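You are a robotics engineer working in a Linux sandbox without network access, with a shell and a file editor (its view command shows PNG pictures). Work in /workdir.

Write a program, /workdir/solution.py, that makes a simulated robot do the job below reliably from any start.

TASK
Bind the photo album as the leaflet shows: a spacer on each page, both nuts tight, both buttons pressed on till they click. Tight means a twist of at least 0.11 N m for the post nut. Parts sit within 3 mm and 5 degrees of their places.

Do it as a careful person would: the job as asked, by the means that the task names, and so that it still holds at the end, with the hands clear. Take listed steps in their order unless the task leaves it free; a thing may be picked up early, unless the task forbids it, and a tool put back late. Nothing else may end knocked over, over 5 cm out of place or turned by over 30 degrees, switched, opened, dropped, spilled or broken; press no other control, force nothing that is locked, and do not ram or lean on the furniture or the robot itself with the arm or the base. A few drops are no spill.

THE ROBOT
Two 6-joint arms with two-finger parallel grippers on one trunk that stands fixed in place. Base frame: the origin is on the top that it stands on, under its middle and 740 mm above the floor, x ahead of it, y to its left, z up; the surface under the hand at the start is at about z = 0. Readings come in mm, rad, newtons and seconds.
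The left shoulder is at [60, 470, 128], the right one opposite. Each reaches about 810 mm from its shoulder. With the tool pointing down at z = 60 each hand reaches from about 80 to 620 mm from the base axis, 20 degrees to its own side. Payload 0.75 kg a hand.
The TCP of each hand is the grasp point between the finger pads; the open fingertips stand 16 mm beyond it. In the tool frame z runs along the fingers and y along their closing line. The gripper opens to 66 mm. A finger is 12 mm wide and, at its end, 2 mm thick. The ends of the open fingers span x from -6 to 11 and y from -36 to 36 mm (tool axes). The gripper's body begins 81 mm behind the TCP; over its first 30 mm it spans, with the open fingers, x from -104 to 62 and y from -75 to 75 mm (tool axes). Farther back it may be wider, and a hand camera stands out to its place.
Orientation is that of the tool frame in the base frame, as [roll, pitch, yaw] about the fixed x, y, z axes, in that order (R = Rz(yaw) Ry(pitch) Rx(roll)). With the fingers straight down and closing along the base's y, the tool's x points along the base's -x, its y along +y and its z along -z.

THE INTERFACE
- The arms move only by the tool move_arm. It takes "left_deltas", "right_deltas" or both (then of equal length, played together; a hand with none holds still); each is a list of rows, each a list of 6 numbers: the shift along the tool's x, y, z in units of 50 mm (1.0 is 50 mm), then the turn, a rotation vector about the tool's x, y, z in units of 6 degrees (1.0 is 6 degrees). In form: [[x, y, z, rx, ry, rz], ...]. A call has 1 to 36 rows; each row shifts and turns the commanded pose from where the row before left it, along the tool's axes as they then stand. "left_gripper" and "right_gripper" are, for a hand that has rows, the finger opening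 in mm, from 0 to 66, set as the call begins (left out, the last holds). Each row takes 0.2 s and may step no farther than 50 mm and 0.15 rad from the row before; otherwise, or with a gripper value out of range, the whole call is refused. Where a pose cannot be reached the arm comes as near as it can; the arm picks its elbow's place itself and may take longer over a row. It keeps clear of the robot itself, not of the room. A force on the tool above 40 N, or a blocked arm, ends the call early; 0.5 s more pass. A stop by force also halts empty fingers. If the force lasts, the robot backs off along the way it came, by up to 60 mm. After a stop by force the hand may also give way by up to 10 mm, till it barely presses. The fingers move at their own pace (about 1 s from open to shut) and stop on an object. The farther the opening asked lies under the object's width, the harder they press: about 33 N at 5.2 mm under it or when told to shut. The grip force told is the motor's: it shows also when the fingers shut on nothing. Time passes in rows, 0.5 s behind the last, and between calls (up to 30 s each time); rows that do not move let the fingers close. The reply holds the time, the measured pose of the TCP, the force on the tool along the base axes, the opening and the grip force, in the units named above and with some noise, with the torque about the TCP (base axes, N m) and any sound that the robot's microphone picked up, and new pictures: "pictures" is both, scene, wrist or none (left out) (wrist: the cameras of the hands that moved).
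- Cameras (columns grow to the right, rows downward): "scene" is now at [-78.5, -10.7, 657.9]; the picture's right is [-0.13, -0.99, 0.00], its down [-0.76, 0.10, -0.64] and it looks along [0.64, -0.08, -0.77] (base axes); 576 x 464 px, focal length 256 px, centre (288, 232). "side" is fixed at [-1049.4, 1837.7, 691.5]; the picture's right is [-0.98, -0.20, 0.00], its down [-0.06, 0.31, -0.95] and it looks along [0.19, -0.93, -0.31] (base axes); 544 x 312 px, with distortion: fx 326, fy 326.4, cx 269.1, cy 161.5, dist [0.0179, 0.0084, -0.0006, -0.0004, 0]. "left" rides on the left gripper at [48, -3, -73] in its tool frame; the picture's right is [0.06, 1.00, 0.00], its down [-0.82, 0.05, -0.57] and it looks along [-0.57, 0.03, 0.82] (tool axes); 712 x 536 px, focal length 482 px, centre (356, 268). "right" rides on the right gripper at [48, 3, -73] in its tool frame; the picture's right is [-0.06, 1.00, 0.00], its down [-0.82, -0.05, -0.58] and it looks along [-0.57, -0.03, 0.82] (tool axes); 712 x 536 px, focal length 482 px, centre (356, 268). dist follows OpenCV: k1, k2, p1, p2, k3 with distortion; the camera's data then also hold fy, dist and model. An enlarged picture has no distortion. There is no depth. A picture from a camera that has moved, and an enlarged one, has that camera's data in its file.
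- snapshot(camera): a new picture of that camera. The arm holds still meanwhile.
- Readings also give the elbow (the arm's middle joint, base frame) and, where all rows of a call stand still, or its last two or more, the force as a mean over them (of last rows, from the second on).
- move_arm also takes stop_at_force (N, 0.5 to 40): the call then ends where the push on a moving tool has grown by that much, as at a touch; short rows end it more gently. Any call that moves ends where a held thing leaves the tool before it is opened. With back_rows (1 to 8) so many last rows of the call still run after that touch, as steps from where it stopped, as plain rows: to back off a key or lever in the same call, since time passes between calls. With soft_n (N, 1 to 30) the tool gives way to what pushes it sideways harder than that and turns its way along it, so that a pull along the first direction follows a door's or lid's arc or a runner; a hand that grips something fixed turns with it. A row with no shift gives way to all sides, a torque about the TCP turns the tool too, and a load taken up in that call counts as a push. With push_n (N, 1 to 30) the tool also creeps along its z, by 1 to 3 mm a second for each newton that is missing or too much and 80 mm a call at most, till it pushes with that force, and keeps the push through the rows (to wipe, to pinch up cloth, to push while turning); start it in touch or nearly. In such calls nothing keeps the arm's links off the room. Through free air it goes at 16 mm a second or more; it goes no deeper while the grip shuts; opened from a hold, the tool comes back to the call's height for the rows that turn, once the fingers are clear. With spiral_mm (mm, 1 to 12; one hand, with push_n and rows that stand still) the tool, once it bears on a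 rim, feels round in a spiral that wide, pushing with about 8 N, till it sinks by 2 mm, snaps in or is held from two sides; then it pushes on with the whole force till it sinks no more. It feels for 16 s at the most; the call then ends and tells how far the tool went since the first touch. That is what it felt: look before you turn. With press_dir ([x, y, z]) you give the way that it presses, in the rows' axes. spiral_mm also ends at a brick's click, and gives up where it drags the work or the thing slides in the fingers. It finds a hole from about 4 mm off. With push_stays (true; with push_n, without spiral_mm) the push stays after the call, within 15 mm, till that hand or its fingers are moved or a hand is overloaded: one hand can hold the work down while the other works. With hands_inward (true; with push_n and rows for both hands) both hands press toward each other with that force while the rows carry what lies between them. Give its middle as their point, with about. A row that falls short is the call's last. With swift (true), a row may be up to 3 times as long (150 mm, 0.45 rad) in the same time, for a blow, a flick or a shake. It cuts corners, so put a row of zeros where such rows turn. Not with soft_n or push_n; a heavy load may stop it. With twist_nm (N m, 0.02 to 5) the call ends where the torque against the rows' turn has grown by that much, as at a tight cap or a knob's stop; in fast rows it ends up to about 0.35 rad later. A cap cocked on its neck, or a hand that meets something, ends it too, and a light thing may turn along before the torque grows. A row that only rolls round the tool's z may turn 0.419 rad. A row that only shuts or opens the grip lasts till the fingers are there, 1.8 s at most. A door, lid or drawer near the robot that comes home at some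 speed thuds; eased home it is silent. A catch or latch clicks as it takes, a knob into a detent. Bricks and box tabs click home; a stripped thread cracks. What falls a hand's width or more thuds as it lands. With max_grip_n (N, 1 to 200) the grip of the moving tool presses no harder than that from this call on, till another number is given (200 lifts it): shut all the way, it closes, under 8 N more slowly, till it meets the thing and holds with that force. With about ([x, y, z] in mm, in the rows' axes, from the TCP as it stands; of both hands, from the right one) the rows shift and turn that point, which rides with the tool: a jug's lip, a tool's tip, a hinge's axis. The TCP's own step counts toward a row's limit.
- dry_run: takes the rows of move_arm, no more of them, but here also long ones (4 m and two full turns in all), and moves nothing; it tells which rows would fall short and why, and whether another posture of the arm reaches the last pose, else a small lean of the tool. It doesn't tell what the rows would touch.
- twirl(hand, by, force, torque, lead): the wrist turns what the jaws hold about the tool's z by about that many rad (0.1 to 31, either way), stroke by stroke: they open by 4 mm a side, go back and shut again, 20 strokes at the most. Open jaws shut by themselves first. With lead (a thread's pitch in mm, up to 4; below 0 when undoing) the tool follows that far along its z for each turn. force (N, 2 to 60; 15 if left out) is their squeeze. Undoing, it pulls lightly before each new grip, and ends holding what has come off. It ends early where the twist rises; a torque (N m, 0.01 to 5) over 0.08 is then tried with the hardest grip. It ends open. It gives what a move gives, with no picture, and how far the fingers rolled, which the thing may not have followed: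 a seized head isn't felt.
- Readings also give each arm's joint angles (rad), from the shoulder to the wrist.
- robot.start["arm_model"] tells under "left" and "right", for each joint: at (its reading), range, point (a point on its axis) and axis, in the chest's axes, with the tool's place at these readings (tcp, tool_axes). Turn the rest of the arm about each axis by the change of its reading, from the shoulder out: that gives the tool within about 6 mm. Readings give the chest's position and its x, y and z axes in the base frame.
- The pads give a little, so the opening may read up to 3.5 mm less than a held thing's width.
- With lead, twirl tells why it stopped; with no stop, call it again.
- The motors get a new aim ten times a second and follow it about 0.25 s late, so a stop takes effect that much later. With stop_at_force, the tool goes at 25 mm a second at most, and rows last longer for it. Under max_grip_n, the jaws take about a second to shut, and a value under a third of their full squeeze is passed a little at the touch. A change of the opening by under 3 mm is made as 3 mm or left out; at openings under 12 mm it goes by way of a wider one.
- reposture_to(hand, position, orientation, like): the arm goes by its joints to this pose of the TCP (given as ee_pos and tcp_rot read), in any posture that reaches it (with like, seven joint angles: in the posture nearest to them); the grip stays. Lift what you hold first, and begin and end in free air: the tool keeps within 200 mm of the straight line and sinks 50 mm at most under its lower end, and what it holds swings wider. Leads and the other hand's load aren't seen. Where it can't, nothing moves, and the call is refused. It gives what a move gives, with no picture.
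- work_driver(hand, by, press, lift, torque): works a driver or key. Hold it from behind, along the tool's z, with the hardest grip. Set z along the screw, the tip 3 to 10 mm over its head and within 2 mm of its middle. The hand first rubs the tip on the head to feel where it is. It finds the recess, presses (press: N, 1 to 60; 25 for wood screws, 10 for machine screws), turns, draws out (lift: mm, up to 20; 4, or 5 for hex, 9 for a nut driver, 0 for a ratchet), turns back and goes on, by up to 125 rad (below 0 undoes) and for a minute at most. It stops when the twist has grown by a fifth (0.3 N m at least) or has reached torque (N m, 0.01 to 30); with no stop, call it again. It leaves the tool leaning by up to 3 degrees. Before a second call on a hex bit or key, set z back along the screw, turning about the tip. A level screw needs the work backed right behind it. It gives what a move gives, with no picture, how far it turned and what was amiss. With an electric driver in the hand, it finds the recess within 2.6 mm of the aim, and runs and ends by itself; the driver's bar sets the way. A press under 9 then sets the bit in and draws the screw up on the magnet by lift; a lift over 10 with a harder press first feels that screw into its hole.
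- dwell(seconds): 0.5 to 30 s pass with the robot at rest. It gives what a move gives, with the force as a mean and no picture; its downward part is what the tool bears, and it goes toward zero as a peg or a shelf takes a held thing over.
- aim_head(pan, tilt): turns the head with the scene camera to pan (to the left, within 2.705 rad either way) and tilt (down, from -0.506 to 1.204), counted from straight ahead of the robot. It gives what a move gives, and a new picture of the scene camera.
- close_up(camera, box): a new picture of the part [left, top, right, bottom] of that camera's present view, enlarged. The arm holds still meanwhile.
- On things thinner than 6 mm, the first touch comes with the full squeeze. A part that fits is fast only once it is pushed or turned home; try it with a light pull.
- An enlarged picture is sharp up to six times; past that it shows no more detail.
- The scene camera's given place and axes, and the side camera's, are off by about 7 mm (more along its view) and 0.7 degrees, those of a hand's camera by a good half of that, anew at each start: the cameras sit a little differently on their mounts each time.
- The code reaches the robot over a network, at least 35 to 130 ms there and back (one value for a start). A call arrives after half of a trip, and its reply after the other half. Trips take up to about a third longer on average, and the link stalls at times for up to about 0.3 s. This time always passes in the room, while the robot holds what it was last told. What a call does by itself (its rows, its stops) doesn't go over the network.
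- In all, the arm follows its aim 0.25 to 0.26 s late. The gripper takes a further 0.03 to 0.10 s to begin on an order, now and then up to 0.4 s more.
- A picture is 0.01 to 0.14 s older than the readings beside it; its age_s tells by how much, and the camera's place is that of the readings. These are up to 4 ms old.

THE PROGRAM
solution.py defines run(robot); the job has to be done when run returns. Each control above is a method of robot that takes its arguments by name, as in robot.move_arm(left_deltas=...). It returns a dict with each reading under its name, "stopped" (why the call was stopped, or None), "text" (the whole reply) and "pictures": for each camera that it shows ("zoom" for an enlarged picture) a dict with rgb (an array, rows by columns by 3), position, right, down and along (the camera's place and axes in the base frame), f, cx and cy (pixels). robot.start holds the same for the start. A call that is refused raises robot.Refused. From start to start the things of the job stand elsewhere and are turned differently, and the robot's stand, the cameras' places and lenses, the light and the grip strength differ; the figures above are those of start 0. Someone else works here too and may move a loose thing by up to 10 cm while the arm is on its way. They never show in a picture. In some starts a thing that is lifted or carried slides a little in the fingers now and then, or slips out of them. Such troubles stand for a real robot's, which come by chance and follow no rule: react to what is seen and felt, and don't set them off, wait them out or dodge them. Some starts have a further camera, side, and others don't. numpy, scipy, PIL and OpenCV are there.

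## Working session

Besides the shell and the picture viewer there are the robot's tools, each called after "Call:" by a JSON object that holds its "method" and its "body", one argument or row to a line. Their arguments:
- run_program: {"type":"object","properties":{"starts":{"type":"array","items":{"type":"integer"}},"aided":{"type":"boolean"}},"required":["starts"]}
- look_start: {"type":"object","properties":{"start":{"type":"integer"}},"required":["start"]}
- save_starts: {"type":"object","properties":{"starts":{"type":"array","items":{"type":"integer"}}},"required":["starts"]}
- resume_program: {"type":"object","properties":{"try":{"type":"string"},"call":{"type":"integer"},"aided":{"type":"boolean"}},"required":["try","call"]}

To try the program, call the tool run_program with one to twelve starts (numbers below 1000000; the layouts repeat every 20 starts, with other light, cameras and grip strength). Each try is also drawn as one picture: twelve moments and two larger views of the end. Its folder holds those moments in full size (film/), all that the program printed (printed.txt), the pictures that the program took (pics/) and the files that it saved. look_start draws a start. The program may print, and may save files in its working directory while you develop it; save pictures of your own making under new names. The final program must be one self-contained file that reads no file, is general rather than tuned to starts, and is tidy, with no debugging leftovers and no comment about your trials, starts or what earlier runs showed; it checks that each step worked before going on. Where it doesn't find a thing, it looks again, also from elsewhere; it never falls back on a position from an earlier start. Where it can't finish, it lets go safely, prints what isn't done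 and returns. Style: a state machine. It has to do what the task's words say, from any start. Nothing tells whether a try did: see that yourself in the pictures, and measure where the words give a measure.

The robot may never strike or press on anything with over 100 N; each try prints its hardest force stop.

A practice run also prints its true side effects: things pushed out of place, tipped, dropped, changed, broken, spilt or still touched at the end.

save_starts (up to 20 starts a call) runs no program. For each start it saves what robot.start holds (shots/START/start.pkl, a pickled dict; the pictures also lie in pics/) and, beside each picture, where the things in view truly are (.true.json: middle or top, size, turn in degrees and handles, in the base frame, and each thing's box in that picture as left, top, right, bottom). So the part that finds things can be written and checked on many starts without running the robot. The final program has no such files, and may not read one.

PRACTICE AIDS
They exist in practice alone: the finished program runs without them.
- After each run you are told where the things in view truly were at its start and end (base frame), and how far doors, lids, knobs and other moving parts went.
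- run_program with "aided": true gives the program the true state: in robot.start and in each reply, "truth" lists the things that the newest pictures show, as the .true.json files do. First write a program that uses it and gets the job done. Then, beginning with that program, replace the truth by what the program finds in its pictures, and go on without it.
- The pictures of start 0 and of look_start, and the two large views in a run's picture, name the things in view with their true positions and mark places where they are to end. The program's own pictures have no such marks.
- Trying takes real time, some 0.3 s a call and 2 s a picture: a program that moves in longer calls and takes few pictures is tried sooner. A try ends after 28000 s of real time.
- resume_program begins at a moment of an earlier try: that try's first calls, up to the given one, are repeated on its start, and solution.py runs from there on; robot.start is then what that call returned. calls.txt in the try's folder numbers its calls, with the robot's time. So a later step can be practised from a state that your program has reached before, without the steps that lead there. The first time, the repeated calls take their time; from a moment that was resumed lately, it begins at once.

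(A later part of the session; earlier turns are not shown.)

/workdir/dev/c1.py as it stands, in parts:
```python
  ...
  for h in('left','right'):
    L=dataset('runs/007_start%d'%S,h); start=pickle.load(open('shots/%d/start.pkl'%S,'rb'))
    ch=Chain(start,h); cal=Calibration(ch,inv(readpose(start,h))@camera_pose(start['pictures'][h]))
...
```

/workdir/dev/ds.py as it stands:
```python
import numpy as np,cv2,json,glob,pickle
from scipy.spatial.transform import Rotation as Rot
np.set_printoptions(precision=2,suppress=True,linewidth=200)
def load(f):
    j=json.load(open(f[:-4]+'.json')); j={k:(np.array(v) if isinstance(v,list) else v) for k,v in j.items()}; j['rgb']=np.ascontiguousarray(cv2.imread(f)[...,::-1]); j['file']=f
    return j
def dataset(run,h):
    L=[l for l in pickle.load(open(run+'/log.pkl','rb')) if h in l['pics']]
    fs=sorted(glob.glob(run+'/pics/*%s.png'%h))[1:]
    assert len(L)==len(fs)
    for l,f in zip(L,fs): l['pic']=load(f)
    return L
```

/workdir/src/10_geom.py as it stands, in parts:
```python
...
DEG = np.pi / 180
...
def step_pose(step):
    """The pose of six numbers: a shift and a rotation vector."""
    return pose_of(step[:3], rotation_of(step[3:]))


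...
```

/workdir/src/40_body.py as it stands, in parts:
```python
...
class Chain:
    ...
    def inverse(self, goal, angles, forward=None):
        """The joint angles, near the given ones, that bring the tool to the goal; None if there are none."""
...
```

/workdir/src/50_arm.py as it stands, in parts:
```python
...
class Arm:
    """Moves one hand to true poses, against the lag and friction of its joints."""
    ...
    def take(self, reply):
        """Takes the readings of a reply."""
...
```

```bash
cd /workdir && cat dev/p1.py dev/wrap.py dev/lib.py dev/mont.py
```

```text
def keep(name,**k): _pk.dump(k,open(name+'.pkl','wb'))
def calibrate(arm,album):
    s=arm.side; records=[]; yaw=yaw_of(album)+(np.pi if s>0 else 0)
    base=lambda along,across,z,y=0: pointing_down(apply(album,(-s*along,across,z)),yaw+s*y*DEG)
    for goal in [base(90,0,125),base(95,-10,135,40),base(95,0,110)@turn(y=-0.3),base(70,-20,150)@turn(y=0.3),base(90,0,115)@turn(x=0.3),base(90,0,115)@turn(x=-0.3),base(60,-45,150,90),base(90,10,135,-35),base(70,10,85)]:
        if arm.angles_for(goal) is None: D('skip view'); continue
        v=arm.look(goal,grip=OPEN); wide=not records
        p=propose([v],BACK,'white',album[:2,3]-40,album[:2,3]+40,BACK_Z,yaw_of(album)+np.arange(-9,10,3)*DEG,1)
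        f=fit_shape(v,BACK,'white',p[0][1],spread(10,10,6,6),10 if wide else 4)
        D(arm.hand,'tray',f.support,f.count,f.off_colour,fmt(step_between(album,f.pose)),'pose err',fmt(step_between(goal,arm.pose)),'bias',arm.bias*1e3)
        if f.support>.75 and f.count>55:
            cov=inv(f.information+1e-6*np.eye(6))+np.diag(spread(.06,.06,.04,.04)**2)
            records.append((arm.angles,inv(v.pose)@f.pose,np.linalg.cholesky(inv(cov)).T)); e=arm.calibrate(records,album)
    D('calib',norm(e,axis=1),np.degrees(arm.calibration.numbers[:6]),fmt(arm.calibration.numbers[10:16]),arm.calibration.numbers[16:19])
def park(arm):
    p=arm.pose; p[2,3]=max(p[2,3],130); arm.move(pointing_down(p[:3,3],yaw_of(p))) if arm.angles_for(pointing_down(p[:3,3],yaw_of(p))) is not None else None
    arm.move(pointing_down((250,arm.side*330,190),np.pi))
def grasp_pose(part,shape,sgn,below=3.5):
    return part@shift(sgn*48,0,16-shape.height-below)@pointing_down((0,0,0),0 if sgn>0 else np.pi)
def sheet(arm,album,shape,colour,guess,top):
    sgn=-arm.side if shape is not SPACER else -1
    wide=OPEN if shape is not SPACER else 26
    v=arm.look(shift(z=75)@grasp_pose(guess,shape,sgn)@shift(8),grip=OPEN)
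    p=propose([v],shape,colour,guess[:2,3]-14,guess[:2,3]+14,guess[2,3],yaw_of(guess)+np.arange(-6,7,2)*DEG,1)
    f=fit_shape(v,shape,colour,p[0][1],spread(3,1.5,1,3)); D(colour,'far',p[0][0],f.support,f.count,f.keys,f.off_colour,fmt(step_between(guess,f.pose)))
    v=arm.look(shift(z=28)@grasp_pose(level(f.pose[:3,3],yaw_of(f.pose)),shape,sgn),grip=wide)
    g=fit_shape(v,shape,colour,f.pose,spread(2,1,.5,1),2); D('near',g.support,g.count,g.keys,g.off_colour,fmt(step_between(f.pose,g.pose)))
    part=level(g.pose[:3,3],yaw_of(g.pose)); goal=grasp_pose(part,shape,sgn)
    for h in(17,11,5,0,0,0):
        arm.nudge(shift(z=h)@goal); e=fmt(step_between(shift(z=h)@goal,arm.pose)); D('  down',h,e)
        if h==0 and e[2]>-1: break
    arm.grip(shape.width-3.5); D('shut',arm.width,arm.reply[arm.hand+'_gripper_force'],fmt(step_between(goal,arm.pose)))
    held=inv(arm.pose)@part
    arm.move(shift(z=20)@goal,pace=8); v=arm.look(shift(z=80)@goal,pace=20)
    def inhand(v,held,tag):
        f=fit_shape(v,shape,colour,arm.pose@held,spread(2,1,1.5,2),2.5); new=inv(arm.pose)@f.pose
        D(tag,f.support,f.count,f.keys,fmt(step_between(held,new)),'w',arm.width,'holes',[apply(inv(album)@f.pose,(a*60,0 if shape is SPACER else 22,0))-(a*60,22,38) for a in((1,-1) if shape is not SPACER or arm.side>0 else (1,-1))]); return new
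    held=inhand(v,held,'lifted')
    seat=album@shift(0,22 if shape is SPACER else 0,38+shape.height)
    if shape is SPACER and arm.side<0: seat=seat@turn(z=np.pi)
    arm.move(shift(z=38)@seat@inv(held)); v=arm.look(shift(z=16)@seat@inv(held),pace=10); held=inhand(v,held,'over')
    hy=0 if shape is SPACER else 22; holes=apply(held,[(sgn*60,hy,-shape.height),(-sgn*60,hy,-shape.height)]); goal=seat@inv(held)
    def err(): return (apply(arm.pose,holes)-apply(goal,holes)).ravel()
    for i in range(24):
        h=err()[2::3].min()
        if h<3.2 and (arm.miss(goal,holes)<.45 or i==23): break
        arm.nudge(shift(z=max(2,h-max(2,h/3)))@goal,holes[0]); D('  align',err(),fmt(step_between(goal,arm.pose))[3:])
    for h in(-1.5,-4,-7):
        arm.nudge(shift(z=h)@goal,holes[0]); D('  push',err(),arm.reply[arm.hand+'_wrist_force'])
    held2=inhand(arm.look(),held,'in')
    low=top+(4.5 if shape is SPACER else 1.5)-apply(goal,TIP)[2]
    while err()[2]>low+1:
        h=err()[2]; arm.nudge(shift(z=max(low,h-6))@goal,holes[0]); D('  lower',err(),arm.reply[arm.hand+'_wrist_force'])
        if err()[2]>h-.3 and h<low+3: break
    held2=inhand(arm.look(),held,'low')
    arm.grip(wide); p=arm.pose
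    arm.move(shift(z=25)@p,pace=8); v=arm.look(shift(z=70)@p@shift(15),grip=OPEN)
    want=shift(z=top-60)@seat; f=fit_shape(v,shape,colour,want,spread(2,3,3,1),3); D('placed',f.support,f.count,f.keys,fmt(step_between(want,f.pose)))
def run(robot):
    arms={h:Arm(robot,h) for h in('left','right')}; T=robot.start['truth']
    t=[t for t in T if t['name']=='back cover']; album=level((375,-30,BACK_Z),-np.pi/2)
    for a in arms.values(): park(a)
    for a in arms.values(): a.take(robot.last); calibrate(a,album); park(a)
    def find(name,left): return sorted([t for t in T if t['name'] in name and (t['centre'][1]>0)==left],key=lambda t:(t['centre'][0] if 'spacer strip' not in name else abs(t['centre'][1])))
    pg=('album page','front cover'); L,R=find(pg,True),find(pg,False); SL,SR=find(('spacer strip',),True),find(('spacer strip',),False)
    seq=[('right',PAGE,'red',R[1]),('right',SPACER,'kraft',SR[0]),('left',PAGE,'orange',L[0]),('left',SPACER,'kraft',SL[0]),('left',PAGE,'yellow',L[2]),('left',SPACER,'kraft',SL[1]),
         ('right',PAGE,'green',R[0]),('right',SPACER,'kraft',SR[1]),('left',PAGE,'purple',L[1]),('left',SPACER,'kraft',SL[2]),('right',COVER,'teal',R[2])]
    top=BACK_Z; last=None
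    for h,sh,c,t in seq[:NSEQ]:
        if last and last!=h: park(arms[last])
        last=h; arms[h].take(robot.last)
        sheet(arms[h],album,sh,c,level(t['centre'][:2]+[RACK_Z+sh.height],t['yaw']*DEG),top); top+=sh.height
    park(arms[last])
    keep('cal',**{h:(a.calibration.numbers,a.bias,a.command,a.calibration.nominal_mount) for h,a in arms.items()})
NSEQ=4

# ---- development wrapper
import pickle as _pk, traceback as _tb, time as _time
np.set_printoptions(precision=2,suppress=True,linewidth=220)
_LOG=open('dbg.txt','w'); _CALLS=[]
def D(*a): print('[%d]'%len(_CALLS),*[round(x,2) if isinstance(x,(float,np.floating)) else x for x in a],file=_LOG,flush=True)
def fmt(s): return np.r_[s[:3],np.degrees(s[3:])]
class _Spy:
    def __init__(s,r): s._r=r; s.start=r.start; s.Refused=r.Refused; s.last=r.start
    def __getattr__(s,n):
        f=getattr(s._r,n)
        def g(**k):
            r=f(**k); s.last=r
            _CALLS.append((n,k,{a:b for a,b in r.items() if a!='pictures'}))
            odd={a:b for a,b in r.items() if not a.startswith(('left','right','chest','head')) and a not in('clock','text','pictures','truth') and b is not None}
            if odd: D('  reply',n,odd)
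            return r
        return g
_run=run
def run(robot):
    try: _run(_Spy(robot))
    except Exception: D(_tb.format_exc()); print(_tb.format_exc()[-700:])
    finally: _pk.dump(_CALLS,open('calls.pkl','wb'))
import glob,os,sys
_d=os.path.dirname(os.path.abspath(__file__))
for _f in sorted(glob.glob(_d+'/../src/[1-8]*.py')): exec(compile(open(_f).read(),_f,'exec'))
from ds import load,dataset,pickle,json
def draw(view,shape,pose,im=None,col=(0,255,0),k=1):
    if im is None:
        im=view.rgb[...,::-1].astype('u1').copy(); im[view.clear<.5]=im[view.clear<.5]//2+np.array([60,0,0],'u1')
        if k!=1: im=cv2.resize(im,None,fx=k,fy=k,interpolation=cv2.INTER_CUBIC)
    for u in (view.project(apply(pose,shape.points))+.5)*k-.5:
        if abs(u).max()<9000: cv2.circle(im,(int(u[0]*16),int(u[1]*16)),16,col,-1,cv2.LINE_AA,4)
    return im
def tile(ims,cols,w=None,out='v/a.png'):
    if w: ims=[cv2.resize(i,(w,int(w*ims[0].shape[0]/ims[0].shape[1])),interpolation=cv2.INTER_AREA) for i in ims]
    ims=list(ims)
    while len(ims)%cols: ims.append(0*ims[0])
    cv2.imwrite(out,np.vstack([np.hstack(ims[i:i+cols]) for i in range(0,len(ims),cols)]))
def fmt(s): return np.r_[s[:3],np.degrees(s[3:])]
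import sys,cv2,numpy as np
# usage: mont.py out cols width files...
out,cols,w=sys.argv[1],int(sys.argv[2]),int(sys.argv[3]); ims=[]
for f in sys.argv[4:]:
    im=cv2.imread(f); im=cv2.resize(im,(w,int(w*0.753)),interpolation=cv2.INTER_AREA); cv2.putText(im,f.split('/')[-1][:-4],(4,16),0,0.5,(0,255,255),1); ims.append(im)
while len(ims)%cols: ims.append(0*ims[0])
cv2.imwrite(out,np.vstack([np.hstack(ims[i:i+cols]) for i in range(0,len(ims),cols)]))
```

```bash
cd /workdir && ls runs runs/011_start18 | head -40; cat runs/011_start18/dbg.txt | cut -c1-210 | sed -n 1,175p
```

```text
runs:
002_start0
003_start0
004_start0
005_start0
005_start3
006_start0
007_start0
007_start18
007_start19
007_start3
010_start18
011_start18

runs/011_start18:
cal.pkl
calls.pkl
calls.txt
dbg.txt
film
film.png
pics
printed.txt
solution.py
[5] left tray 0.97 87 0.05 [ 5.18  0.28  6.53 -2.81 -3.13  0.4 ] pose err [ 2.9   0.1   9.6   0.49  1.2  -0.02] bias [ -3.91  -8.28 -16.67  16.65   3.97  -5.76]
[6] left tray 0.89 55 0.03 [-3.3  -2.98  0.24 -0.16 -0.12 -0.02] pose err [-2.28 -0.77  4.01 -0.04  0.67  0.32] bias [ -4.58 -25.8    2.59  16.55  -6.11  -2.44]
[7] left tray 0.96 86 0.04 [-0.76 -0.27 -0.99  0.19  0.15  0.04] pose err [ 2.32  0.79 -0.59 -0.42  0.16 -0.38] bias [ -3.2  -20.93  -4.    22.7   -2.09  -8.54]
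[7] skip view
[8] left tray 1.0 90 0.03 [ 0.24 -0.9  -2.15  0.1  -0.06 -0.14] pose err [-0.61 -1.16 -1.33 -0.07 -0.33  0.46] bias [ -3.96 -16.71  -8.77  20.67   2.57  -3.12]
[9] left tray 0.95 73 0.03 [ 0.27 -0.02  0.01  0.03 -0.01 -0.09] pose err [ 0.95 -1.27  3.44  0.2   0.32 -0.14] bias [ -3.97 -18.23 -13.05  20.98   4.39  -5.94]
[10] left tray 0.99 67 0.03 [ 0.08  0.68  0.21 -0.06  0.08  0.  ] pose err [ 2.81 -1.55 -0.01 -0.37  0.2   0.79] bias [ -8.23 -23.3   -5.53  21.02  -4.59   0.28]
[11] left tray 0.99 89 0.04 [-0.21 -0.25 -0.18 -0.08 -0.   -0.  ] pose err [ 2.12  0.19  1.41  0.2   0.15 -0.59] bias [ -5.78 -25.39  -7.24  22.16  -5.03  -5.52]
[12] left tray 0.97 87 0.07 [-0.06 -0.12 -0.06 -0.08  0.04 -0.01] pose err [ 0.64  1.82 -1.36 -0.04 -0.29 -0.14] bias [ -2.37 -25.38  -7.02  20.43  -4.11  -4.08]
[12] calib [2.07 1.96 1.57 1.35 1.04 1.94 1.24] [ 1.19  0.2   0.14 -3.61  1.42  0.84] [-2.55 -7.29  0.18 -0.31 -0.45 -0.01] [ 4.45 -3.3   0.13]
[15] right tray 0.97 87 0.04 [14.14  3.31 -5.23 -1.49 -1.44 -2.12] pose err [ 1.4   1.2   7.1  -0.49  0.69  0.3 ] bias [-1.22 -2.26 -5.3   1.19  0.17 -7.08]
[16] right tray 0.95 59 0.04 [-1.14 -3.05 -0.08  0.28 -0.    0.03] pose err [-1.65 -0.09  0.23 -0.21  0.   -0.36] bias [ 0.21 -6.32  1.86 -1.29 -1.65  0.17]
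[17] right tray 0.96 86 0.03 [-0.85 -0.76 -0.75 -0.28  0.01  0.18] pose err [-0.4  -0.4   0.9   0.12  0.14  0.06] bias [-0.98 -7.37  3.04  1.98 -0.83 -3.54]
[18] right tray 0.97 87 0.03 [-0.11  0.45  0.04  0.22  0.07  0.06] pose err [-0.77 -0.27  1.68 -0.02  0.04  0.01] bias [-1.31 -9.46  0.97  2.11  2.83 -4.4 ]
[19] right tray 0.96 80 0.02 [-0.43  0.33  0.2   0.07  0.16 -0.05] pose err [ 2.07 -0.36 -1.07 -0.45  0.16 -0.17] bias [ 2.   -7.06  1.94 -3.86 -5.72  5.4 ]
[20] right tray 1.0 90 0.03 [ 0.08  0.18 -0.02 -0.18 -0.06 -0.  ] pose err [-0.08 -1.37 -0.11  0.51 -0.11  0.59] bias [ 2.36 -6.78  0.25  0.3   1.91 -2.78]
[21] right tray 0.99 68 0.02 [ 0.36  0.07 -0.03  0.03  0.03  0.03] pose err [ 0.75 -0.83  2.9   0.43  0.17 -0.59] bias [ 1.29 -7.02 -4.25  1.74  2.52  5.09]
[22] right tray 0.97 86 0.02 [ 0.04 -0.14  0.12  0.1   0.01 -0.03] pose err [-0.79 -1.3  -0.04 -0.13  0.02  0.34] bias [  0.97 -12.59   3.72   1.74  -3.78  -0.75]
[23] right tray 0.98 88 0.04 [ 0.15  0.02  0.06  0.01 -0.03  0.04] pose err [ 1.27  0.41  0.   -0.08 -0.09 -0.33] bias [ 2.12 -9.82 -1.77  1.74 -1.5   6.21]
[23] calib [3.11 1.44 1.31 1.23 2.21 0.91 0.56 1.68 1.43] [ 0.07  0.1  -0.06  0.03 -2.09 -2.01] [-5.91  0.53 -2.41  0.07  0.28 -0.03] [-7.53 -1.    0.14]
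[26] red far 0.53 0.96 199 0.89 0.07 [ 0.05 -0.38  0.65  0.06 -0.12  0.05]
[27] near 0.97 199 0.93 0.05 [ 0.09  0.13 -0.12 -0.11  0.02 -0.03]
[28]   down 17 [-0.8  -0.37 -0.3  -0.06 -0.11 -0.25]
[29]   down 11 [ 0.18  0.84 -1.31  0.1  -0.01  0.15]
[30]   down 5 [-0.34 -0.66 -1.13  0.34 -0.1  -0.37]
[31]   down 0 [-0.24 -0.16 -0.68 -0.01 -0.   -0.02]
[32] shut 57.5 12.6 [-0.05 -0.65 -0.09  0.14  0.1   0.49]
[34] lifted 0.97 172 0.89 [-0.23  0.54  0.18  0.07  0.43  0.05] w 57.5 holes [array([251.67, -14.88,  36.97]), array([251.68, -16.35,  38.06])]
[36] over 0.93 165 0.82 [ 0.08  0.   -0.02 -0.04 -0.01  0.01] w 57.5 holes [array([-0.35,  1.97, 19.88]), array([-0.35,  2.73, 20.17])]
[37]   align [-0.54 -2.13  8.68  0.15 -2.14  7.93] [-0.34  0.36  0.33]
[38]   align [0.47 0.58 7.68 0.15 0.58 7.95] [ 0.21 -0.13 -0.15]
[39]   align [-0.06  0.56  6.44 -0.48  0.56  6.25] [ 0.08  0.09 -0.2 ]
[40]   align [0.62 0.11 5.07 1.01 0.11 4.87] [0.35 0.09 0.19]
[41]   align [ 0.47 -0.4   2.97  0.39 -0.4   2.76] [ 0.36  0.1  -0.04]
[42]   align [ 0.26 -0.5   1.95  0.18 -0.5   1.74] [ 0.31  0.1  -0.04]
[43]   align [-1.34 -0.67  2.02 -1.16 -0.67  1.6 ] [0.01 0.2  0.09]
[44]   align [-0.84  0.28  2.78 -0.65  0.28  2.84] [-0.04 -0.03  0.09]
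[45]   align [-0.14  0.07  2.69 -0.45  0.07  2.72] [ 0.2  -0.02 -0.15]
[46]   align [-0.14  0.07  2.59 -0.45  0.07  2.62] [ 0.2  -0.02 -0.15]
[47]   align [-0.14  0.07  2.49 -0.45  0.07  2.52] [ 0.2  -0.02 -0.15]
[48]   align [-0.29  0.08  2.38 -0.12  0.08  2.43] [ 0.19 -0.02  0.08]
[49]   push [0.67 1.15 2.17 0.82 1.15 2.79] [0.9, 0.5, 1.4]
[50]   push [ 0.23 -0.95 -6.19  0.15 -0.95 -6.99] [-1.8, -1.8, 1.3]
[51]   push [-0.33  0.15 -6.16 -0.15  0.14 -6.58] [0.0, 0.4, -1.6]
[52] in 0.91 162 0.54 [ 0.01  0.01 -0.03 -0.03 -0.09 -0.02] w 57.5 holes [array([-0.45, -0.13, -4.11]), array([-0.45,  0.08, -4.49])]
[53]   lower [  0.3    1.11 -10.42   0.47   1.11 -10.38] [0.8, 1.6, 2.7]
[54]   lower [  0.44   0.87 -15.53   0.37   0.87 -15.37] [0.7, 0.0, 2.5]
[55]   lower [ -0.77  -0.33 -20.73  -0.84  -0.33 -20.69] [0.2, 1.8, 2.3]
[56]   lower [ -0.95  -1.03 -27.16  -0.99  -1.03 -27.93] [-2.1, -3.2, 0.7]
[57]   lower [  0.89   0.62 -30.51   0.8    0.62 -30.25] [0.7, 0.9, 2.0]
[58]   lower [  0.67   0.39 -31.25   0.58   0.39 -31.23] [-0.3, -1.2, 1.3]
[59]   lower [  0.67   0.29 -31.35   0.59   0.29 -31.33] [-0.9, -1.5, 1.9]
[60] low 0.89 159 0.5 [ 0.02  0.01 -0.03  0.02 -0.08 -0.01] w 57.5 holes [array([ -0.17,   0.56, -29.49]), array([ -0.17,   0.5 , -29.64])]
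[63] placed 0.89 187 0.54 [-0.44  0.9   0.18 -0.3   0.01  0.07]
[64] kraft far 0.99 0.98 97 1.0 0.01 [-0.12 -0.11  0.59  0.05  0.17  0.06]
[65] near 0.98 94 1.0 0.03 [ 0.01  0.11  0.13  0.03  0.08 -0.07]
[66]   down 17 [ 0.37 -0.72 -0.22  0.18 -0.28 -0.18]
[67]   down 11 [ 0.87  0.56 -0.73 -0.01  0.46 -0.17]
[68]   down 5 [-0.23  0.09 -0.21  0.06 -0.23 -0.11]
[69]   down 0 [ 0.08  0.01 -0.3   0.12 -0.22 -0.17]
[70] shut 13.5 14.2 [ 0.18  0.12  0.01  0.16 -0.21  0.28]
[72] lifted 0.81 58 0.64 [-0.23  0.14  0.69  0.85 -0.38 -0.04] w 13.5 holes [array([307.54,  67.55,  40.63]), array([428.04, -52.45,  40.54])]
[74] over 0.79 57 0.64 [-0.87 -0.    0.03 -0.31 -0.46  0.03] w 13.5 holes [array([-119.57,    2.13,   25.62]), array([120.42,   2.64,  24.1 ])]
[75]   align [ 0.59 -0.92 13.97 -0.02 -0.92 13.85] [ 0.24  0.05 -0.29]
[76]   align [-1.79 -2.44  4.78 -1.38 -2.44  3.53] [-0.48  0.6   0.19]
[77]   align [-1.36 -0.18  0.8  -0.84 -0.18  0.99] [-0.34 -0.08  0.25]
[78]   align [-0.16 -0.2   2.23 -0.25 -0.2   2.15] [-0.17  0.04 -0.05]
[79]   push [1.26 1.   0.23 1.12 0.99 0.95] [1.1, -0.4, 6.4]
[80]   push [1.38 1.05 0.02 1.47 1.04 1.21] [4.4, 4.3, 9.8]
[81]   push [ 1.3   0.96 -0.08  1.39  0.96  1.22] [-1.7, -1.6, 9.3]
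[82] in 0.86 62 0.82 [ 0.91  0.03 -0.17  0.44  0.74  0.03] w 13.5 holes [array([-121.62,    1.19,    3.06]), array([118.38,   1.17,   3.55])]
[83]   lower [ 1.07  0.64 -0.08  1.17  0.63  0.99] [0.4, -0.7, 12.4]
[84]   lower [ 1.28  0.66 -2.56  0.68  0.66 -2.2 ] [-4.0, -3.9, 12.4]
[85]   lower [ 1.43  1.   -4.77  1.54  1.   -4.05] [1.4, 1.1, 14.5]
[86]   lower [ -0.48  -2.   -19.34  -0.3   -2.01 -20.59] [1.9, 3.2, 5.5]
[87]   reply move_arm {'stopped': 'stopped in row 1 (right hand): the held thing left the tool; the commanded pose is now the measured one', 'stopped in row 1 (right hand)': 'the held thing left the tool; the c
[87]   lower [ -0.37  -1.77 -27.07  -0.22  -1.77 -27.27] [4.8, 5.1, 1.1]
[88] low 0.4 21 0.08 [ 1.4  -1.61  0.54 -0.01  1.14 -0.37] w 10.5 holes [array([-119.72,    1.78,  -25.03]), array([120.25,   0.86, -22.45])]
[91] placed 0.89 88 0.68 [-1.45  0.6   1.31  0.81  0.72 -0.05]
[94] orange far 0.59 0.98 204 0.96 0.07 [-0.3  -0.6   0.11 -0.06 -0.04  0.1 ]
[95] near 0.95 198 0.96 0.12 [ 0.1  -0.03  0.26 -0.01 -0.03 -0.01]
[96]   down 17 [ 0.6   0.87 -1.97 -0.13  0.04 -0.18]
[97]   down 11 [-0.16  1.08 -0.74 -0.31 -0.18 -0.16]
[98]   down 5 [ 0.75 -0.19  0.37 -0.19 -0.22  0.15]
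[99]   down 0 [ 0.61 -0.26 -0.74 -0.02 -0.08 -0.27]
[100] shut 57.5 12.3 [ 0.3  -0.17 -0.24 -0.02 -0.08 -0.27]
[102] lifted 0.91 155 0.85 [-0.18 -0.24  0.49 -0.11 -0.47  0.08] w 57.5 holes [array([-252.88, -108.4 ,   40.37]), array([-252.88, -107.96,   39.44])]
[104] over 0.95 162 0.92 [-0.1  -0.01 -0.04 -0.04  0.05 -0.  ] w 57.5 holes [array([ 1.49, -1.29, 15.79]), array([ 1.5 , -0.79, 16.58])]
[105]   align [-0.13  0.19  2.84  0.63  0.19  1.89] [ 0.02  0.46 -0.36]
[106]   align [0.37 0.13 1.72 0.6  0.14 1.11] [-0.25  0.29 -0.11]
[107]   align [-0.74  1.29  3.79 -0.69  1.3   2.57] [ 0.03  0.58 -0.02]
[108]   align [ 1.2  -1.89  3.07  1.14 -1.89  3.78] [-0.47 -0.34  0.02]
[109]   align [-0.58  0.35 -1.2  -0.43  0.36 -1.81] [-0.02  0.29 -0.07]
[110]   align [-0.24 -0.15  2.36 -0.29 -0.15  2.23] [-0.13  0.06  0.02]
[111]   push [ 0.14 -0.32 -1.11 -0.01 -0.32 -0.99] [-0.6, 0.0, 0.4]
[112]   push [-0.34 -0.59 -1.45 -0.38 -0.59 -1.21] [-1.7, 1.3, 0.9]
[113]   push [-0.05 -1.24 -4.79 -0.07 -1.24 -4.06] [0.2, -1.5, 1.2]
[114] in 0.93 158 0.72 [0.02 0.04 0.14 0.83 0.25 0.06] w 57.5 holes [array([ 1.1 , -0.06, -2.45]), array([ 1.1 , -0.18, -2.43])]
[115]   lower [ -0.17   0.61 -11.88  -0.48   0.61 -12.39] [-3.8, 4.4, 1.0]
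[116]   lower [  0.61  -1.29 -15.35   0.63  -1.29 -14.62] [1.3, -0.5, 2.3]
[117]   lower [  0.04  -0.41 -20.2    0.1   -0.41 -19.82] [0.7, -1.0, 2.6]
[118]   lower [  0.92  -0.26 -26.2    0.85  -0.26 -25.8 ] [0.6, -0.2, 2.6]
[119]   lower [  0.39  -0.26 -27.58   0.38  -0.26 -26.93] [1.0, -1.9, 1.2]
[120] low 0.94 160 0.8 [-0.05  0.05  0.16  0.72  0.26  0.06] w 57.5 holes [array([  0.08,   0.38, -24.96]), array([  0.08,   0.26, -25.07])]
[123] placed 0.91 190 0.71 [ 0.24  0.45  0.21 -0.17  0.04  0.03]
[124] kraft far 0.96 0.99 95 1.0 0.04 [-0.82 -0.29  0.24 -0.18  0.24  0.12]
[125] near 0.98 94 0.93 0.03 [-0.43 -0.13 -0.17  0.04  0.05 -0.08]
[126]   down 17 [-1.17  1.02 -2.13  0.16 -0.47 -0.32]
[127]   down 11 [ 0.08 -0.24 -0.76 -0.03 -0.04  0.01]
[128]   down 5 [ 0.03 -0.17 -1.17 -0.11 -0.14  0.07]
[129]   down 0 [ 0.08 -1.2  -1.7   0.28 -0.18 -0.16]
[130]   down 0 [ 0.25  0.7   0.18 -0.35 -0.2  -0.27]
[131] shut 13.5 14.6 [ 0.25  1.11  1.16 -0.46 -0.07 -0.16]
[133] lifted 0.96 25 1.0 [ 0.52  0.44  1.43 -0.65 -0.61 -0.51] w 13.5 holes [array([-419.14,   65.36,   42.73]), array([-301.22,  -54.62,   41.65])]
[135] over 0.62 16 0.36 [-0.16  0.12 -0.14  0.01  0.35  0.19] w 13.5 holes [array([-1.39, -0.82, 10.61]), array([-1.37, -0.06, 12.42])]
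[136]   align [-0.85 -0.14  2.82 -0.27 -0.14  2.03] [ 0.42  0.38 -0.27]
[137]   align [ 1.15 -0.25  1.36  1.64 -0.25  1.31] [-0.2   0.03 -0.23]
[138]   align [-0.3   0.57  1.06 -0.23  0.57  0.99] [-0.13  0.03 -0.03]
[139]   align [-0.88  0.77  2.4  -1.42  0.77  2.54] [ 0.06 -0.07  0.25]
[140]   align [-0.04 -0.23  4.73 -0.09 -0.23  4.64] [0.1  0.04 0.02]
[141]   align [-0.17 -0.95  0.56 -0.21 -0.95  0.84] [ 0.11 -0.13  0.02]
[142]   align [0.4  0.82 0.94 0.28 0.82 0.38] [-0.01  0.27  0.06]
[143]   align [ 0.83 -0.29  2.51  0.7  -0.29  2.8 ] [-0.29 -0.14  0.06]
[144]   align [-2.21  0.73  1.39 -2.15  0.73  1.31] [ 0.44  0.04 -0.03]
[145]   align [-0.45  0.28  3.63 -0.31  0.28  3.56] [ 0.1   0.04 -0.07]
[146]   align [ 0.69 -1.01  3.25  0.81 -1.01  3.79] [-0.24 -0.25 -0.06]
[147]   align [-0.23  0.27  3.54 -0.21  0.27  3.46] [ 0.04  0.04 -0.01]
[148]   align [-0.04 -0.25  1.4   0.04 -0.25  1.57] [-0.01 -0.08 -0.04]
[149]   push [-1.04  1.56 -4.68 -1.08  1.56 -5.23] [3.2, -3.8, 1.9]
[150]   push [-0.73  1.25 -4.27 -0.75  1.25 -4.82] [-6.1, 8.3, -1.0]
[151]   push [ 0.08  0.07 -4.27  0.04  0.07 -4.21] [-3.3, 4.1, 0.6]
[152] in 0.85 22 0.71 [-0.1   0.08  0.42 -0.46 -0.14  0.1 ] w 13.5 holes [array([ 0.04,  0.39, -0.56]), array([ 0.04,  0.24, -1.14])]
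[153]   lower [-0.18 -0.83 -7.25 -0.28 -0.83 -6.95] [-2.8, 3.6, 0.9]
[154]   lower [ 0.5  -1.21 -8.07  0.46 -1.21 -7.28] [4.6, -5.3, 10.1]
[155]   lower [ 0.71 -1.28 -8.26  0.72 -1.27 -6.86] [2.9, -3.7, 11.7]
[156]   lower [  0.06   0.01 -17.34  -0.01   0.01 -17.38] [-0.2, -0.7, 2.2]
[157]   lower [ -0.84   1.59 -24.33  -0.93   1.59 -24.96] [-5.4, 6.2, 1.2]
[158] low 0.65 17 0.57 [ 0.2   0.16  0.08  0.27 -0.49  0.07] w 13.5 holes [array([ -1.39,  -0.82, -21.49]), array([ -1.39,  -0.88, -21.88])]
[161] placed 0.9 89 0.68 [-1.01 -0.7   0.39 -0.11  0.14 -0.31]
```

View /workdir/start0/pics/000_scene.png

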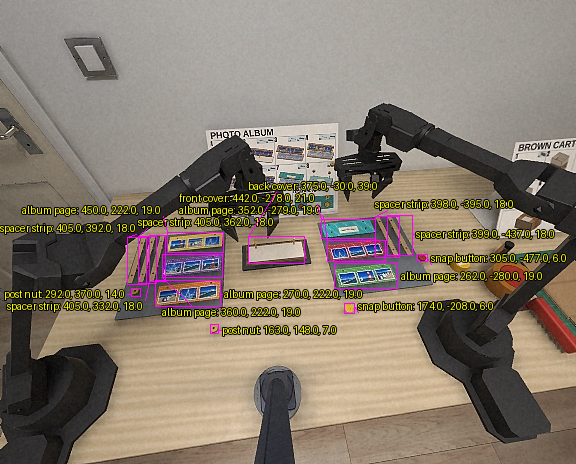

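```bash
cd /workdir && cat dev/ds.py; cat > dev/j1.py <<'EOF'
from lib import *
np.set_printoptions(precision=1,suppress=True,linewidth=220)
run=sys.argv[1]; a0,a1=int(sys.argv[2]),int(sys.argv[3])
st=int(run.split('start')[1])
start=pickle.load(open('shots/%d/start.pkl'%st,'rb'))
calls=pickle.load(open('runs/%s/calls.pkl'%run,'rb'))
class R: pass
R.start=start
arms={h:Arm(R,h) for h in('left','right')}
prev={h:arms[h].angles for h in arms}; pc={h:arms[h].angles for h in arms}
for i,(n,k,r) in enumerate(calls,1):
    for h,a in arms.items():
        if h+'_deltas' not in k: continue
        a.take(r)
        if r['stopped']: a.command=a.read_pose
        else:
            for row in k[h+'_deltas']: a.command=a.command@step_pose(np.array(row)*np.repeat([50,6*DEG],3))
        c=a.chain.inverse(a.command,a.angles)
        if a0<=i<=a1: print(i,h[0],len(k[h+'_deltas']),'t%.1f'%r['clock'],'dcmd',(c-pc[h])*1e3,'dq',(a.angles-prev[h])*1e3,'lag',(c-a.angles)*1e3)
        prev[h]=a.angles; pc[h]=c
EOF
OMP_NUM_THREADS=1 python3 dev/j1.py 011_start18 26 60;  OMP_NUM_THREADS=1 python3 dev/j1.py 011_start18 134 150
```

```text
import numpy as np,cv2,json,glob,pickle
from scipy.spatial.transform import Rotation as Rot
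np.set_printoptions(precision=2,suppress=True,linewidth=200)
def load(f):
    j=json.load(open(f[:-4]+'.json')); j={k:(np.array(v) if isinstance(v,list) else v) for k,v in j.items()}; j['rgb']=np.ascontiguousarray(cv2.imread(f)[...,::-1]); j['file']=f
    return j
def dataset(run,h):
    L=[l for l in pickle.load(open(run+'/log.pkl','rb')) if h in l['pics']]
    fs=sorted(glob.glob(run+'/pics/*%s.png'%h))[1:]
    assert len(L)==len(fs)
    for l,f in zip(L,fs): l['pic']=load(f)
    return L
26 r 16 t77.5 dcmd [ -215.8   409.2   -82.7     1.5  -300.5 -1789.9] dq [ -218.1   404.5   -69.5     7.6  -304.7 -1779.9] lag [-3.9 -1.  -0.7 -6.5 -0.4 -2.8]
27 r 4 t79.0 dcmd [  30.6   74.9   81.8   -6.6 -150.3   23.4] dq [  17.4   73.2   65.9   -2.8 -145.4   10.3] lag [  9.4   0.7  15.2 -10.3  -5.3  10.4]
28 r 4 t80.4 dcmd [  4.2  18.8  18.1  -4.5 -40.1   5.6] dq [  5.7  20.2  16.2  -2.6 -38.7   1.1] lag [  7.9  -0.7  17.1 -12.2  -6.7  14.9]
29 r 2 t81.4 dcmd [ -4.1  10.1   9.8  -3.  -21.5   5. ] dq [  0.5   4.8  13.8  -3.5 -20.4   9.5] lag [  3.3   4.6  13.1 -11.7  -7.8  10.3]
30 r 2 t82.4 dcmd [  0.5  16.1   5.2  -1.  -21.1  -6.8] dq [ -0.3  14.6   5.2  -0.5 -24.3  -9. ] lag [  4.1   6.2  13.1 -12.2  -4.6  12.5]
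31 r 2 t83.3 dcmd [ -0.3  12.3   5.    2.4 -14.7  10. ] dq [ -0.3  13.6   3.6   1.3 -10.9   5. ] lag [  4.1   4.9  14.5 -11.2  -8.4  17.5]
32 r 5 t85.1 dcmd [-0. -0. -0.  0.  0. -0.] dq [ 0.5  1.3  0.6 -3.5 -3.6 11.6] lag [ 3.6  3.6 14.  -7.7 -4.8  5.9]
33 r 5 t86.7 dcmd [ -4.4 -62.1 -36.6   3.7  66.6  -6.7] dq [ -0.3 -44.3 -17.2   4.6  64.1  -2.2] lag [ -0.5 -14.1  -5.4  -8.7  -2.3   1.4]
34 r 6 t88.5 dcmd [   4.2  -95.4 -107.4   -4.8  202.8   -8.6] dq [   0.2  -93.9 -104.5   -2.2  194.8  -11.5] lag [  3.4 -15.6  -8.3 -11.3   5.7   4.3]
35 r 9 t90.9 dcmd [ 459.1  582.3 -842.9   -4.4  292.8  472.1] dq [ 460.3  575.3 -868.1  -16.9  309.7  470.5] lag [  2.2  -8.6  16.9   1.2 -11.2   5.8]
36 r 4 t92.3 dcmd [-11.3 -16.6  77.2  12.3 -79.3  -8.2] dq [ -7.2   0.5  65.1  11.1 -77.3   1.5] lag [ -1.9 -25.7  29.    2.3 -13.3  -3.8]
37 r 6 t94.1 dcmd [  9.4  23.3  16.3   0.6 -14.8  -3. ] dq [ -0.1   3.7  24.5   1.9 -15.7  -0.9] lag [  7.5  -6.2  20.7   1.1 -12.3  -5.9]
38 r 2 t95.1 dcmd [  1.1   2.9   8.6  -5.  -18.2  -2.2] dq [  2.6   0.3   3.2  -2.2 -16.1  -5.1] lag [  6.   -3.6  26.1  -1.7 -14.4  -3. ]
39 r 1 t95.9 dcmd [-4.   0.8 -7.2  1.8  5.4  8.1] dq [ 1.1  3.2 -1.3 -0.8  2.5  0.3] lag [  0.9  -5.9  20.2   0.9 -11.5   4.8]
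40 r 1 t96.7 dcmd [  1.1 -11.1  11.5  -4.8 -10.1   3.2] dq [ 0.  -0.1  5.3 -3.8 -8.   7.8] lag [  2.  -16.9  26.4  -0.1 -13.6   0.2]
41 r 2 t97.6 dcmd [ 0.  11.8  2.9  5.6 -3.2 -8.4] dq [-0.4 -0.4  8.  -0.2 -7.6 -4.2] lag [ 2.4 -4.7 21.4  5.7 -9.2 -4. ]
42 r 1 t98.4 dcmd [-0.4  1.  -5.   2.2 -2.7  3.1] dq [-0.1  0.6  2.4  0.8 -2.4 -0.2] lag [ 2.1 -4.3 13.9  7.1 -9.5 -0.6]
43 r 1 t99.2 dcmd [-0.1  0.4 -8.3  1.8  6.6 -0.2] dq [ 1.  -0.5  0.4  3.   4.8  2.5] lag [ 1.  -3.3  5.3  5.8 -7.7 -3.3]
44 r 1 t100.0 dcmd [-5.   0.9 -3.3  2.3 -1.7 -4.8] dq [-0.9  1.1 -4.8  3.2  1.  -1.6] lag [ -3.1  -3.6   6.8   5.  -10.4  -6.5]
45 r 1 t100.8 dcmd [ 4.6  0.   6.7 -8.2 -1.7  0.1] dq [ 0.  -1.1  2.6 -3.5 -3.9 -3.3] lag [ 1.5 -2.5 11.   0.2 -8.2 -3.1]
46 r 1 t101.5 dcmd [ 0.   0.9  2.6 -0.3 -2.   8. ] dq [ 0.   0.1  0.2 -0.  -0.3  0. ] lag [  1.5  -1.7  13.4  -0.1 -10.    4.9]
47 r 1 t102.3 dcmd [ 0.   0.8  0.2 -0.3 -0.9  1.8] dq [ 0.   0.1  0.2 -0.  -0.3  0. ] lag [  1.5  -1.   13.4  -0.3 -10.6   6.7]
48 r 1 t103.1 dcmd [ 0.   0.7  0.2 -0.3 -0.9  1.8] dq [ 0.2  0.2  0.   0.2 -0.2  4.2] lag [  1.3  -0.5  13.5  -0.8 -11.3   4.3]
49 r 1 t103.9 dcmd [ 0.2  3.7  0.  -0.9 -1.7 -6.7] dq [-0.   0.5  0.  -0.3 -6.9 -0. ] lag [ 1.6  2.8 13.5 -1.4 -6.2 -2.4]
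50 r 2 t104.9 dcmd [-0.   5.  13.7 -0.6 -8.1 -0.3] dq [-0.3 10.  11.4 -4.1 -9.4 -1. ] lag [ 1.8 -2.2 15.8  2.1 -4.9 -1.6]
51 r 2 t105.8 dcmd [ -0.3 -10.3  -5.1   7.   -3.9   2.6] dq [ 0.8  1.  -2.2  3.6 -0.   1.9] lag [  0.8 -13.5  12.8   5.5  -8.8  -1. ]
52 r 2 t106.8 dcmd [ 0. -0.  0. -0. -0.  0.] dq [-0.4  0.1 -0.3  1.2 -1.5 -0.7] lag [  1.2 -13.6  13.1   4.3  -7.3  -0.3]
53 r 4 t108.3 dcmd [  0.4  15.7  16.4  -5.4 -18.3  -2.2] dq [  0.3   4.8   6.3  -0.5 -13.9   0.5] lag [  1.2  -2.7  23.2  -0.6 -11.7  -3. ]
54 r 2 t109.2 dcmd [  0.3   3.   12.1  -1.8 -14.6   3.1] dq [ -0.7   4.   10.6   0.5 -15.4  -2.7] lag [  2.2  -3.7  24.6  -2.8 -10.8   2.7]
55 r 2 t110.2 dcmd [ -0.7   4.4   9.8  -0.2 -13.2   1.9] dq [  0.6   0.1  18.   -0.6 -17.3   1. ] lag [ 1.   0.6 16.4 -2.4 -6.8  3.7]
56 r 2 t111.2 dcmd [ 0.6  8.7 -3.8 -1.6 -9.8  1.2] dq [-0.8 11.8  1.3  0.6 -3.9 -0.7] lag [  2.4  -2.5  11.4  -4.6 -12.7   5.6]
57 r 2 t112.2 dcmd [ -0.8   6.   16.    2.4 -21.8  -0.1] dq [  0.6   2.2   8.3  -3.7 -24.2   1.6] lag [  0.9   1.2  19.1   1.4 -10.3   3.9]
58 r 1 t113.0 dcmd [ 0.6  2.7 -6.8  1.   4.5 -2.7] dq [-0.1  1.8 -0.7  0.4  1.7 -0.2] lag [ 1.6  2.1 13.1  2.  -7.5  1.4]
59 r 1 t113.7 dcmd [-0.1  1.  -0.7  0.8  1.7 -0.2] dq [-0.1 -0.2  0.6 -0.  -0.5 -0.1] lag [ 1.6  3.4 11.7  2.8 -5.3  1.3]
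60 r 2 t114.7 dcmd [-0.  0. -0. -0.  0.  0.] dq [ 0.  -0.3  1.2 -0.  -0.9  0. ] lag [ 1.6  3.6 10.5  2.8 -4.4  1.3]
134 l 15 t223.6 dcmd [  512.4   870.4 -1321.3   -23.3   465.5 -1050.1] dq [  504.8   873.1 -1333.    -20.4   470.3 -1060.6] lag [  2.7 -19.2   4.6  15.8  -8.3  -4.4]
135 l 3 t224.8 dcmd [ -8.5 -36.4  95.5  -2.7 -80.3  15.3] dq [ -2.1 -14.8  93.5  -2.9 -83.6   3.2] lag [ -3.7 -40.8   6.5  15.9  -5.    7.7]
136 l 2 t225.8 dcmd [  3.7  -8.7  36.5   8.1 -41.2   5.4] dq [  0.6  -0.9  23.3   5.4 -28.9  11.9] lag [ -0.6 -48.7  19.8  18.7 -17.4   1.2]
137 l 1 t226.6 dcmd [  0.6  -5.6  17.5  -7.2 -19.   -8.5] dq [ -0.8  -5.6  15.2  -5.3 -20.9  -0.9] lag [  0.8 -48.6  22.1  16.8 -15.5  -6.4]
138 l 1 t227.3 dcmd [-0.8 -1.5  2.9  7.6  3.2 -3.3] dq [ 0.9 -7.5 14.9  0.9 -6.7 -2.5] lag [ -0.9 -42.6  10.1  23.5  -5.6  -7.1]
139 l 2 t228.3 dcmd [  0.9  23.9 -18.9  -2.5   5.8  -0.1] dq [-0.7 -2.9  0.8  3.8  2.6 -6.1] lag [  0.8 -15.8  -9.7  17.1  -2.3  -1.2]
140 l 1 t229.1 dcmd [-0.7  4.1 -8.4 -0.9  4.4  8.6] dq [ -0.    8.7 -23.9  -0.6  17.2   3.8] lag [  0.1 -20.4   5.9  16.8 -15.2   3.6]
141 l 2 t230.1 dcmd [ -0.  -22.8  18.3  -0.3  -9.7  -2.9] dq [  0.3   1.5  11.1   1.8 -15.    0.4] lag [ -0.2 -44.7  13.1  14.7  -9.9   0.3]
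142 l 1 t231.0 dcmd [ 0.3 -1.1 -6.4 -2.5  5.   0.3] dq [-0.5 -0.9  0.7 -5.8  4.7 -0.8] lag [  0.6 -44.9   5.9  17.9  -9.5   1.4]
143 l 1 t231.8 dcmd [-0.5 -0.4  0.7  7.3 -3.8  2.4] dq [ 0.5 -4.3  2.5  0.1 -6.9  0.4] lag [ -0.4 -41.    4.1  25.   -6.5   3.3]
144 l 5 t233.3 dcmd [ 0.5 22.7  2.5  1.3  3.2  0.6] dq [ 0.1 -2.1  7.7  8.7  4.5  0.9] lag [ -0.  -16.2  -1.1  17.7  -7.8   3. ]
145 l 1 t234.1 dcmd [ 0.1  1.9 -8.5 -8.4 -0.3 -2.9] dq [ -0.3   2.6 -12.3  -4.9   6.1   0.8] lag [  0.3 -16.9   2.8  14.2 -14.2  -0.7]
146 l 1 t234.9 dcmd [-0.3 -0.2  5.5 -0.4 -1.7 -3.3] dq [ 0.4  0.7 -0.2 -1.9 -8.1  0.5] lag [ -0.4 -17.8   8.5  15.6  -7.7  -4.5]
147 l 2 t235.9 dcmd [  0.4 -11.   -0.2   1.8   6.4  -0.4] dq [-0.4 -0.6  0.3  1.1  7.4 -1.4] lag [  0.5 -28.2   8.   16.4  -8.7  -3.4]
148 l 2 t236.9 dcmd [-0.4 11.   0.3  1.1 -4.2  2.5] dq [ 0.1  1.2  4.9  0.4 -8.3  0.8] lag [ -0.1 -18.4   3.4  17.1  -4.5  -1.7]
149 l 2 t237.8 dcmd [ 0.1  1.5 17.5 -2.4 -9.4  0.3] dq [ -0.   -0.7  21.9  -1.1 -14.5  -0.8] lag [  0.1 -16.2  -1.1  15.7   0.6  -0.5]
150 l 2 t238.8 dcmd [ -0.    1.7 -15.5   2.2  -1.4   0.1] dq [ 0.2  1.4 -4.  -0.8  1.9  0.4] lag [ -0.2 -15.9 -12.6  18.8  -2.7  -0.9]
```

```bash
cd /workdir && ls runs/011_start18/pics | grep png | tr '\n' ' '; sed -n 1,5p runs/011_start18/calls.txt; cat runs/011_start18/pics/$(ls runs/011_start18/pics | grep json | sed -n 40p)
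```

```text
000_left.png 000_right.png 000_scene.png 000_side.png 006_left.png 007_left.png 009_left.png 010_left.png 011_left.png 013_left.png 014_left.png 016_left.png 020_right.png 021_right.png 023_right.png 024_right.png 026_right.png 027_right.png 029_right.png 030_right.png 032_right.png 036_right.png 037_right.png 046_right.png 049_right.png 067_right.png 076_right.png 080_right.png 081_right.png 083_right.png 091_right.png 093_right.png 103_right.png 109_right.png 113_right.png 116_left.png 118_left.png 126_left.png 128_left.png 139_left.png 146_left.png 149_left.png 150_left.png 152_left.png 160_left.png 163_left.png 181_left.png 188_left.png 191_left.png 1 0.8 s move_arm
2 3.8 s move_arm
3 4.6 s move_arm
4 6.3 s move_arm
5 10.2 s move_arm
{"position": [371.1, 68.0, 140.1], "right": [0.9965, 0.0766, -0.0337], "down": [0.0809, -0.7802, 0.6203], "along": [0.0212, -0.6209, -0.7837], "f": 481.7, "cx": 356.0, "cy": 268.0, "age_s": 0.036}
```

```bash
cd /workdir && P=runs/011_start18/pics; python3 dev/mont.py v/a.png 2 712 $P/093_right.png $P/103_right.png $P/160_left.png $P/163_left.png
```

```text
(no output)
```

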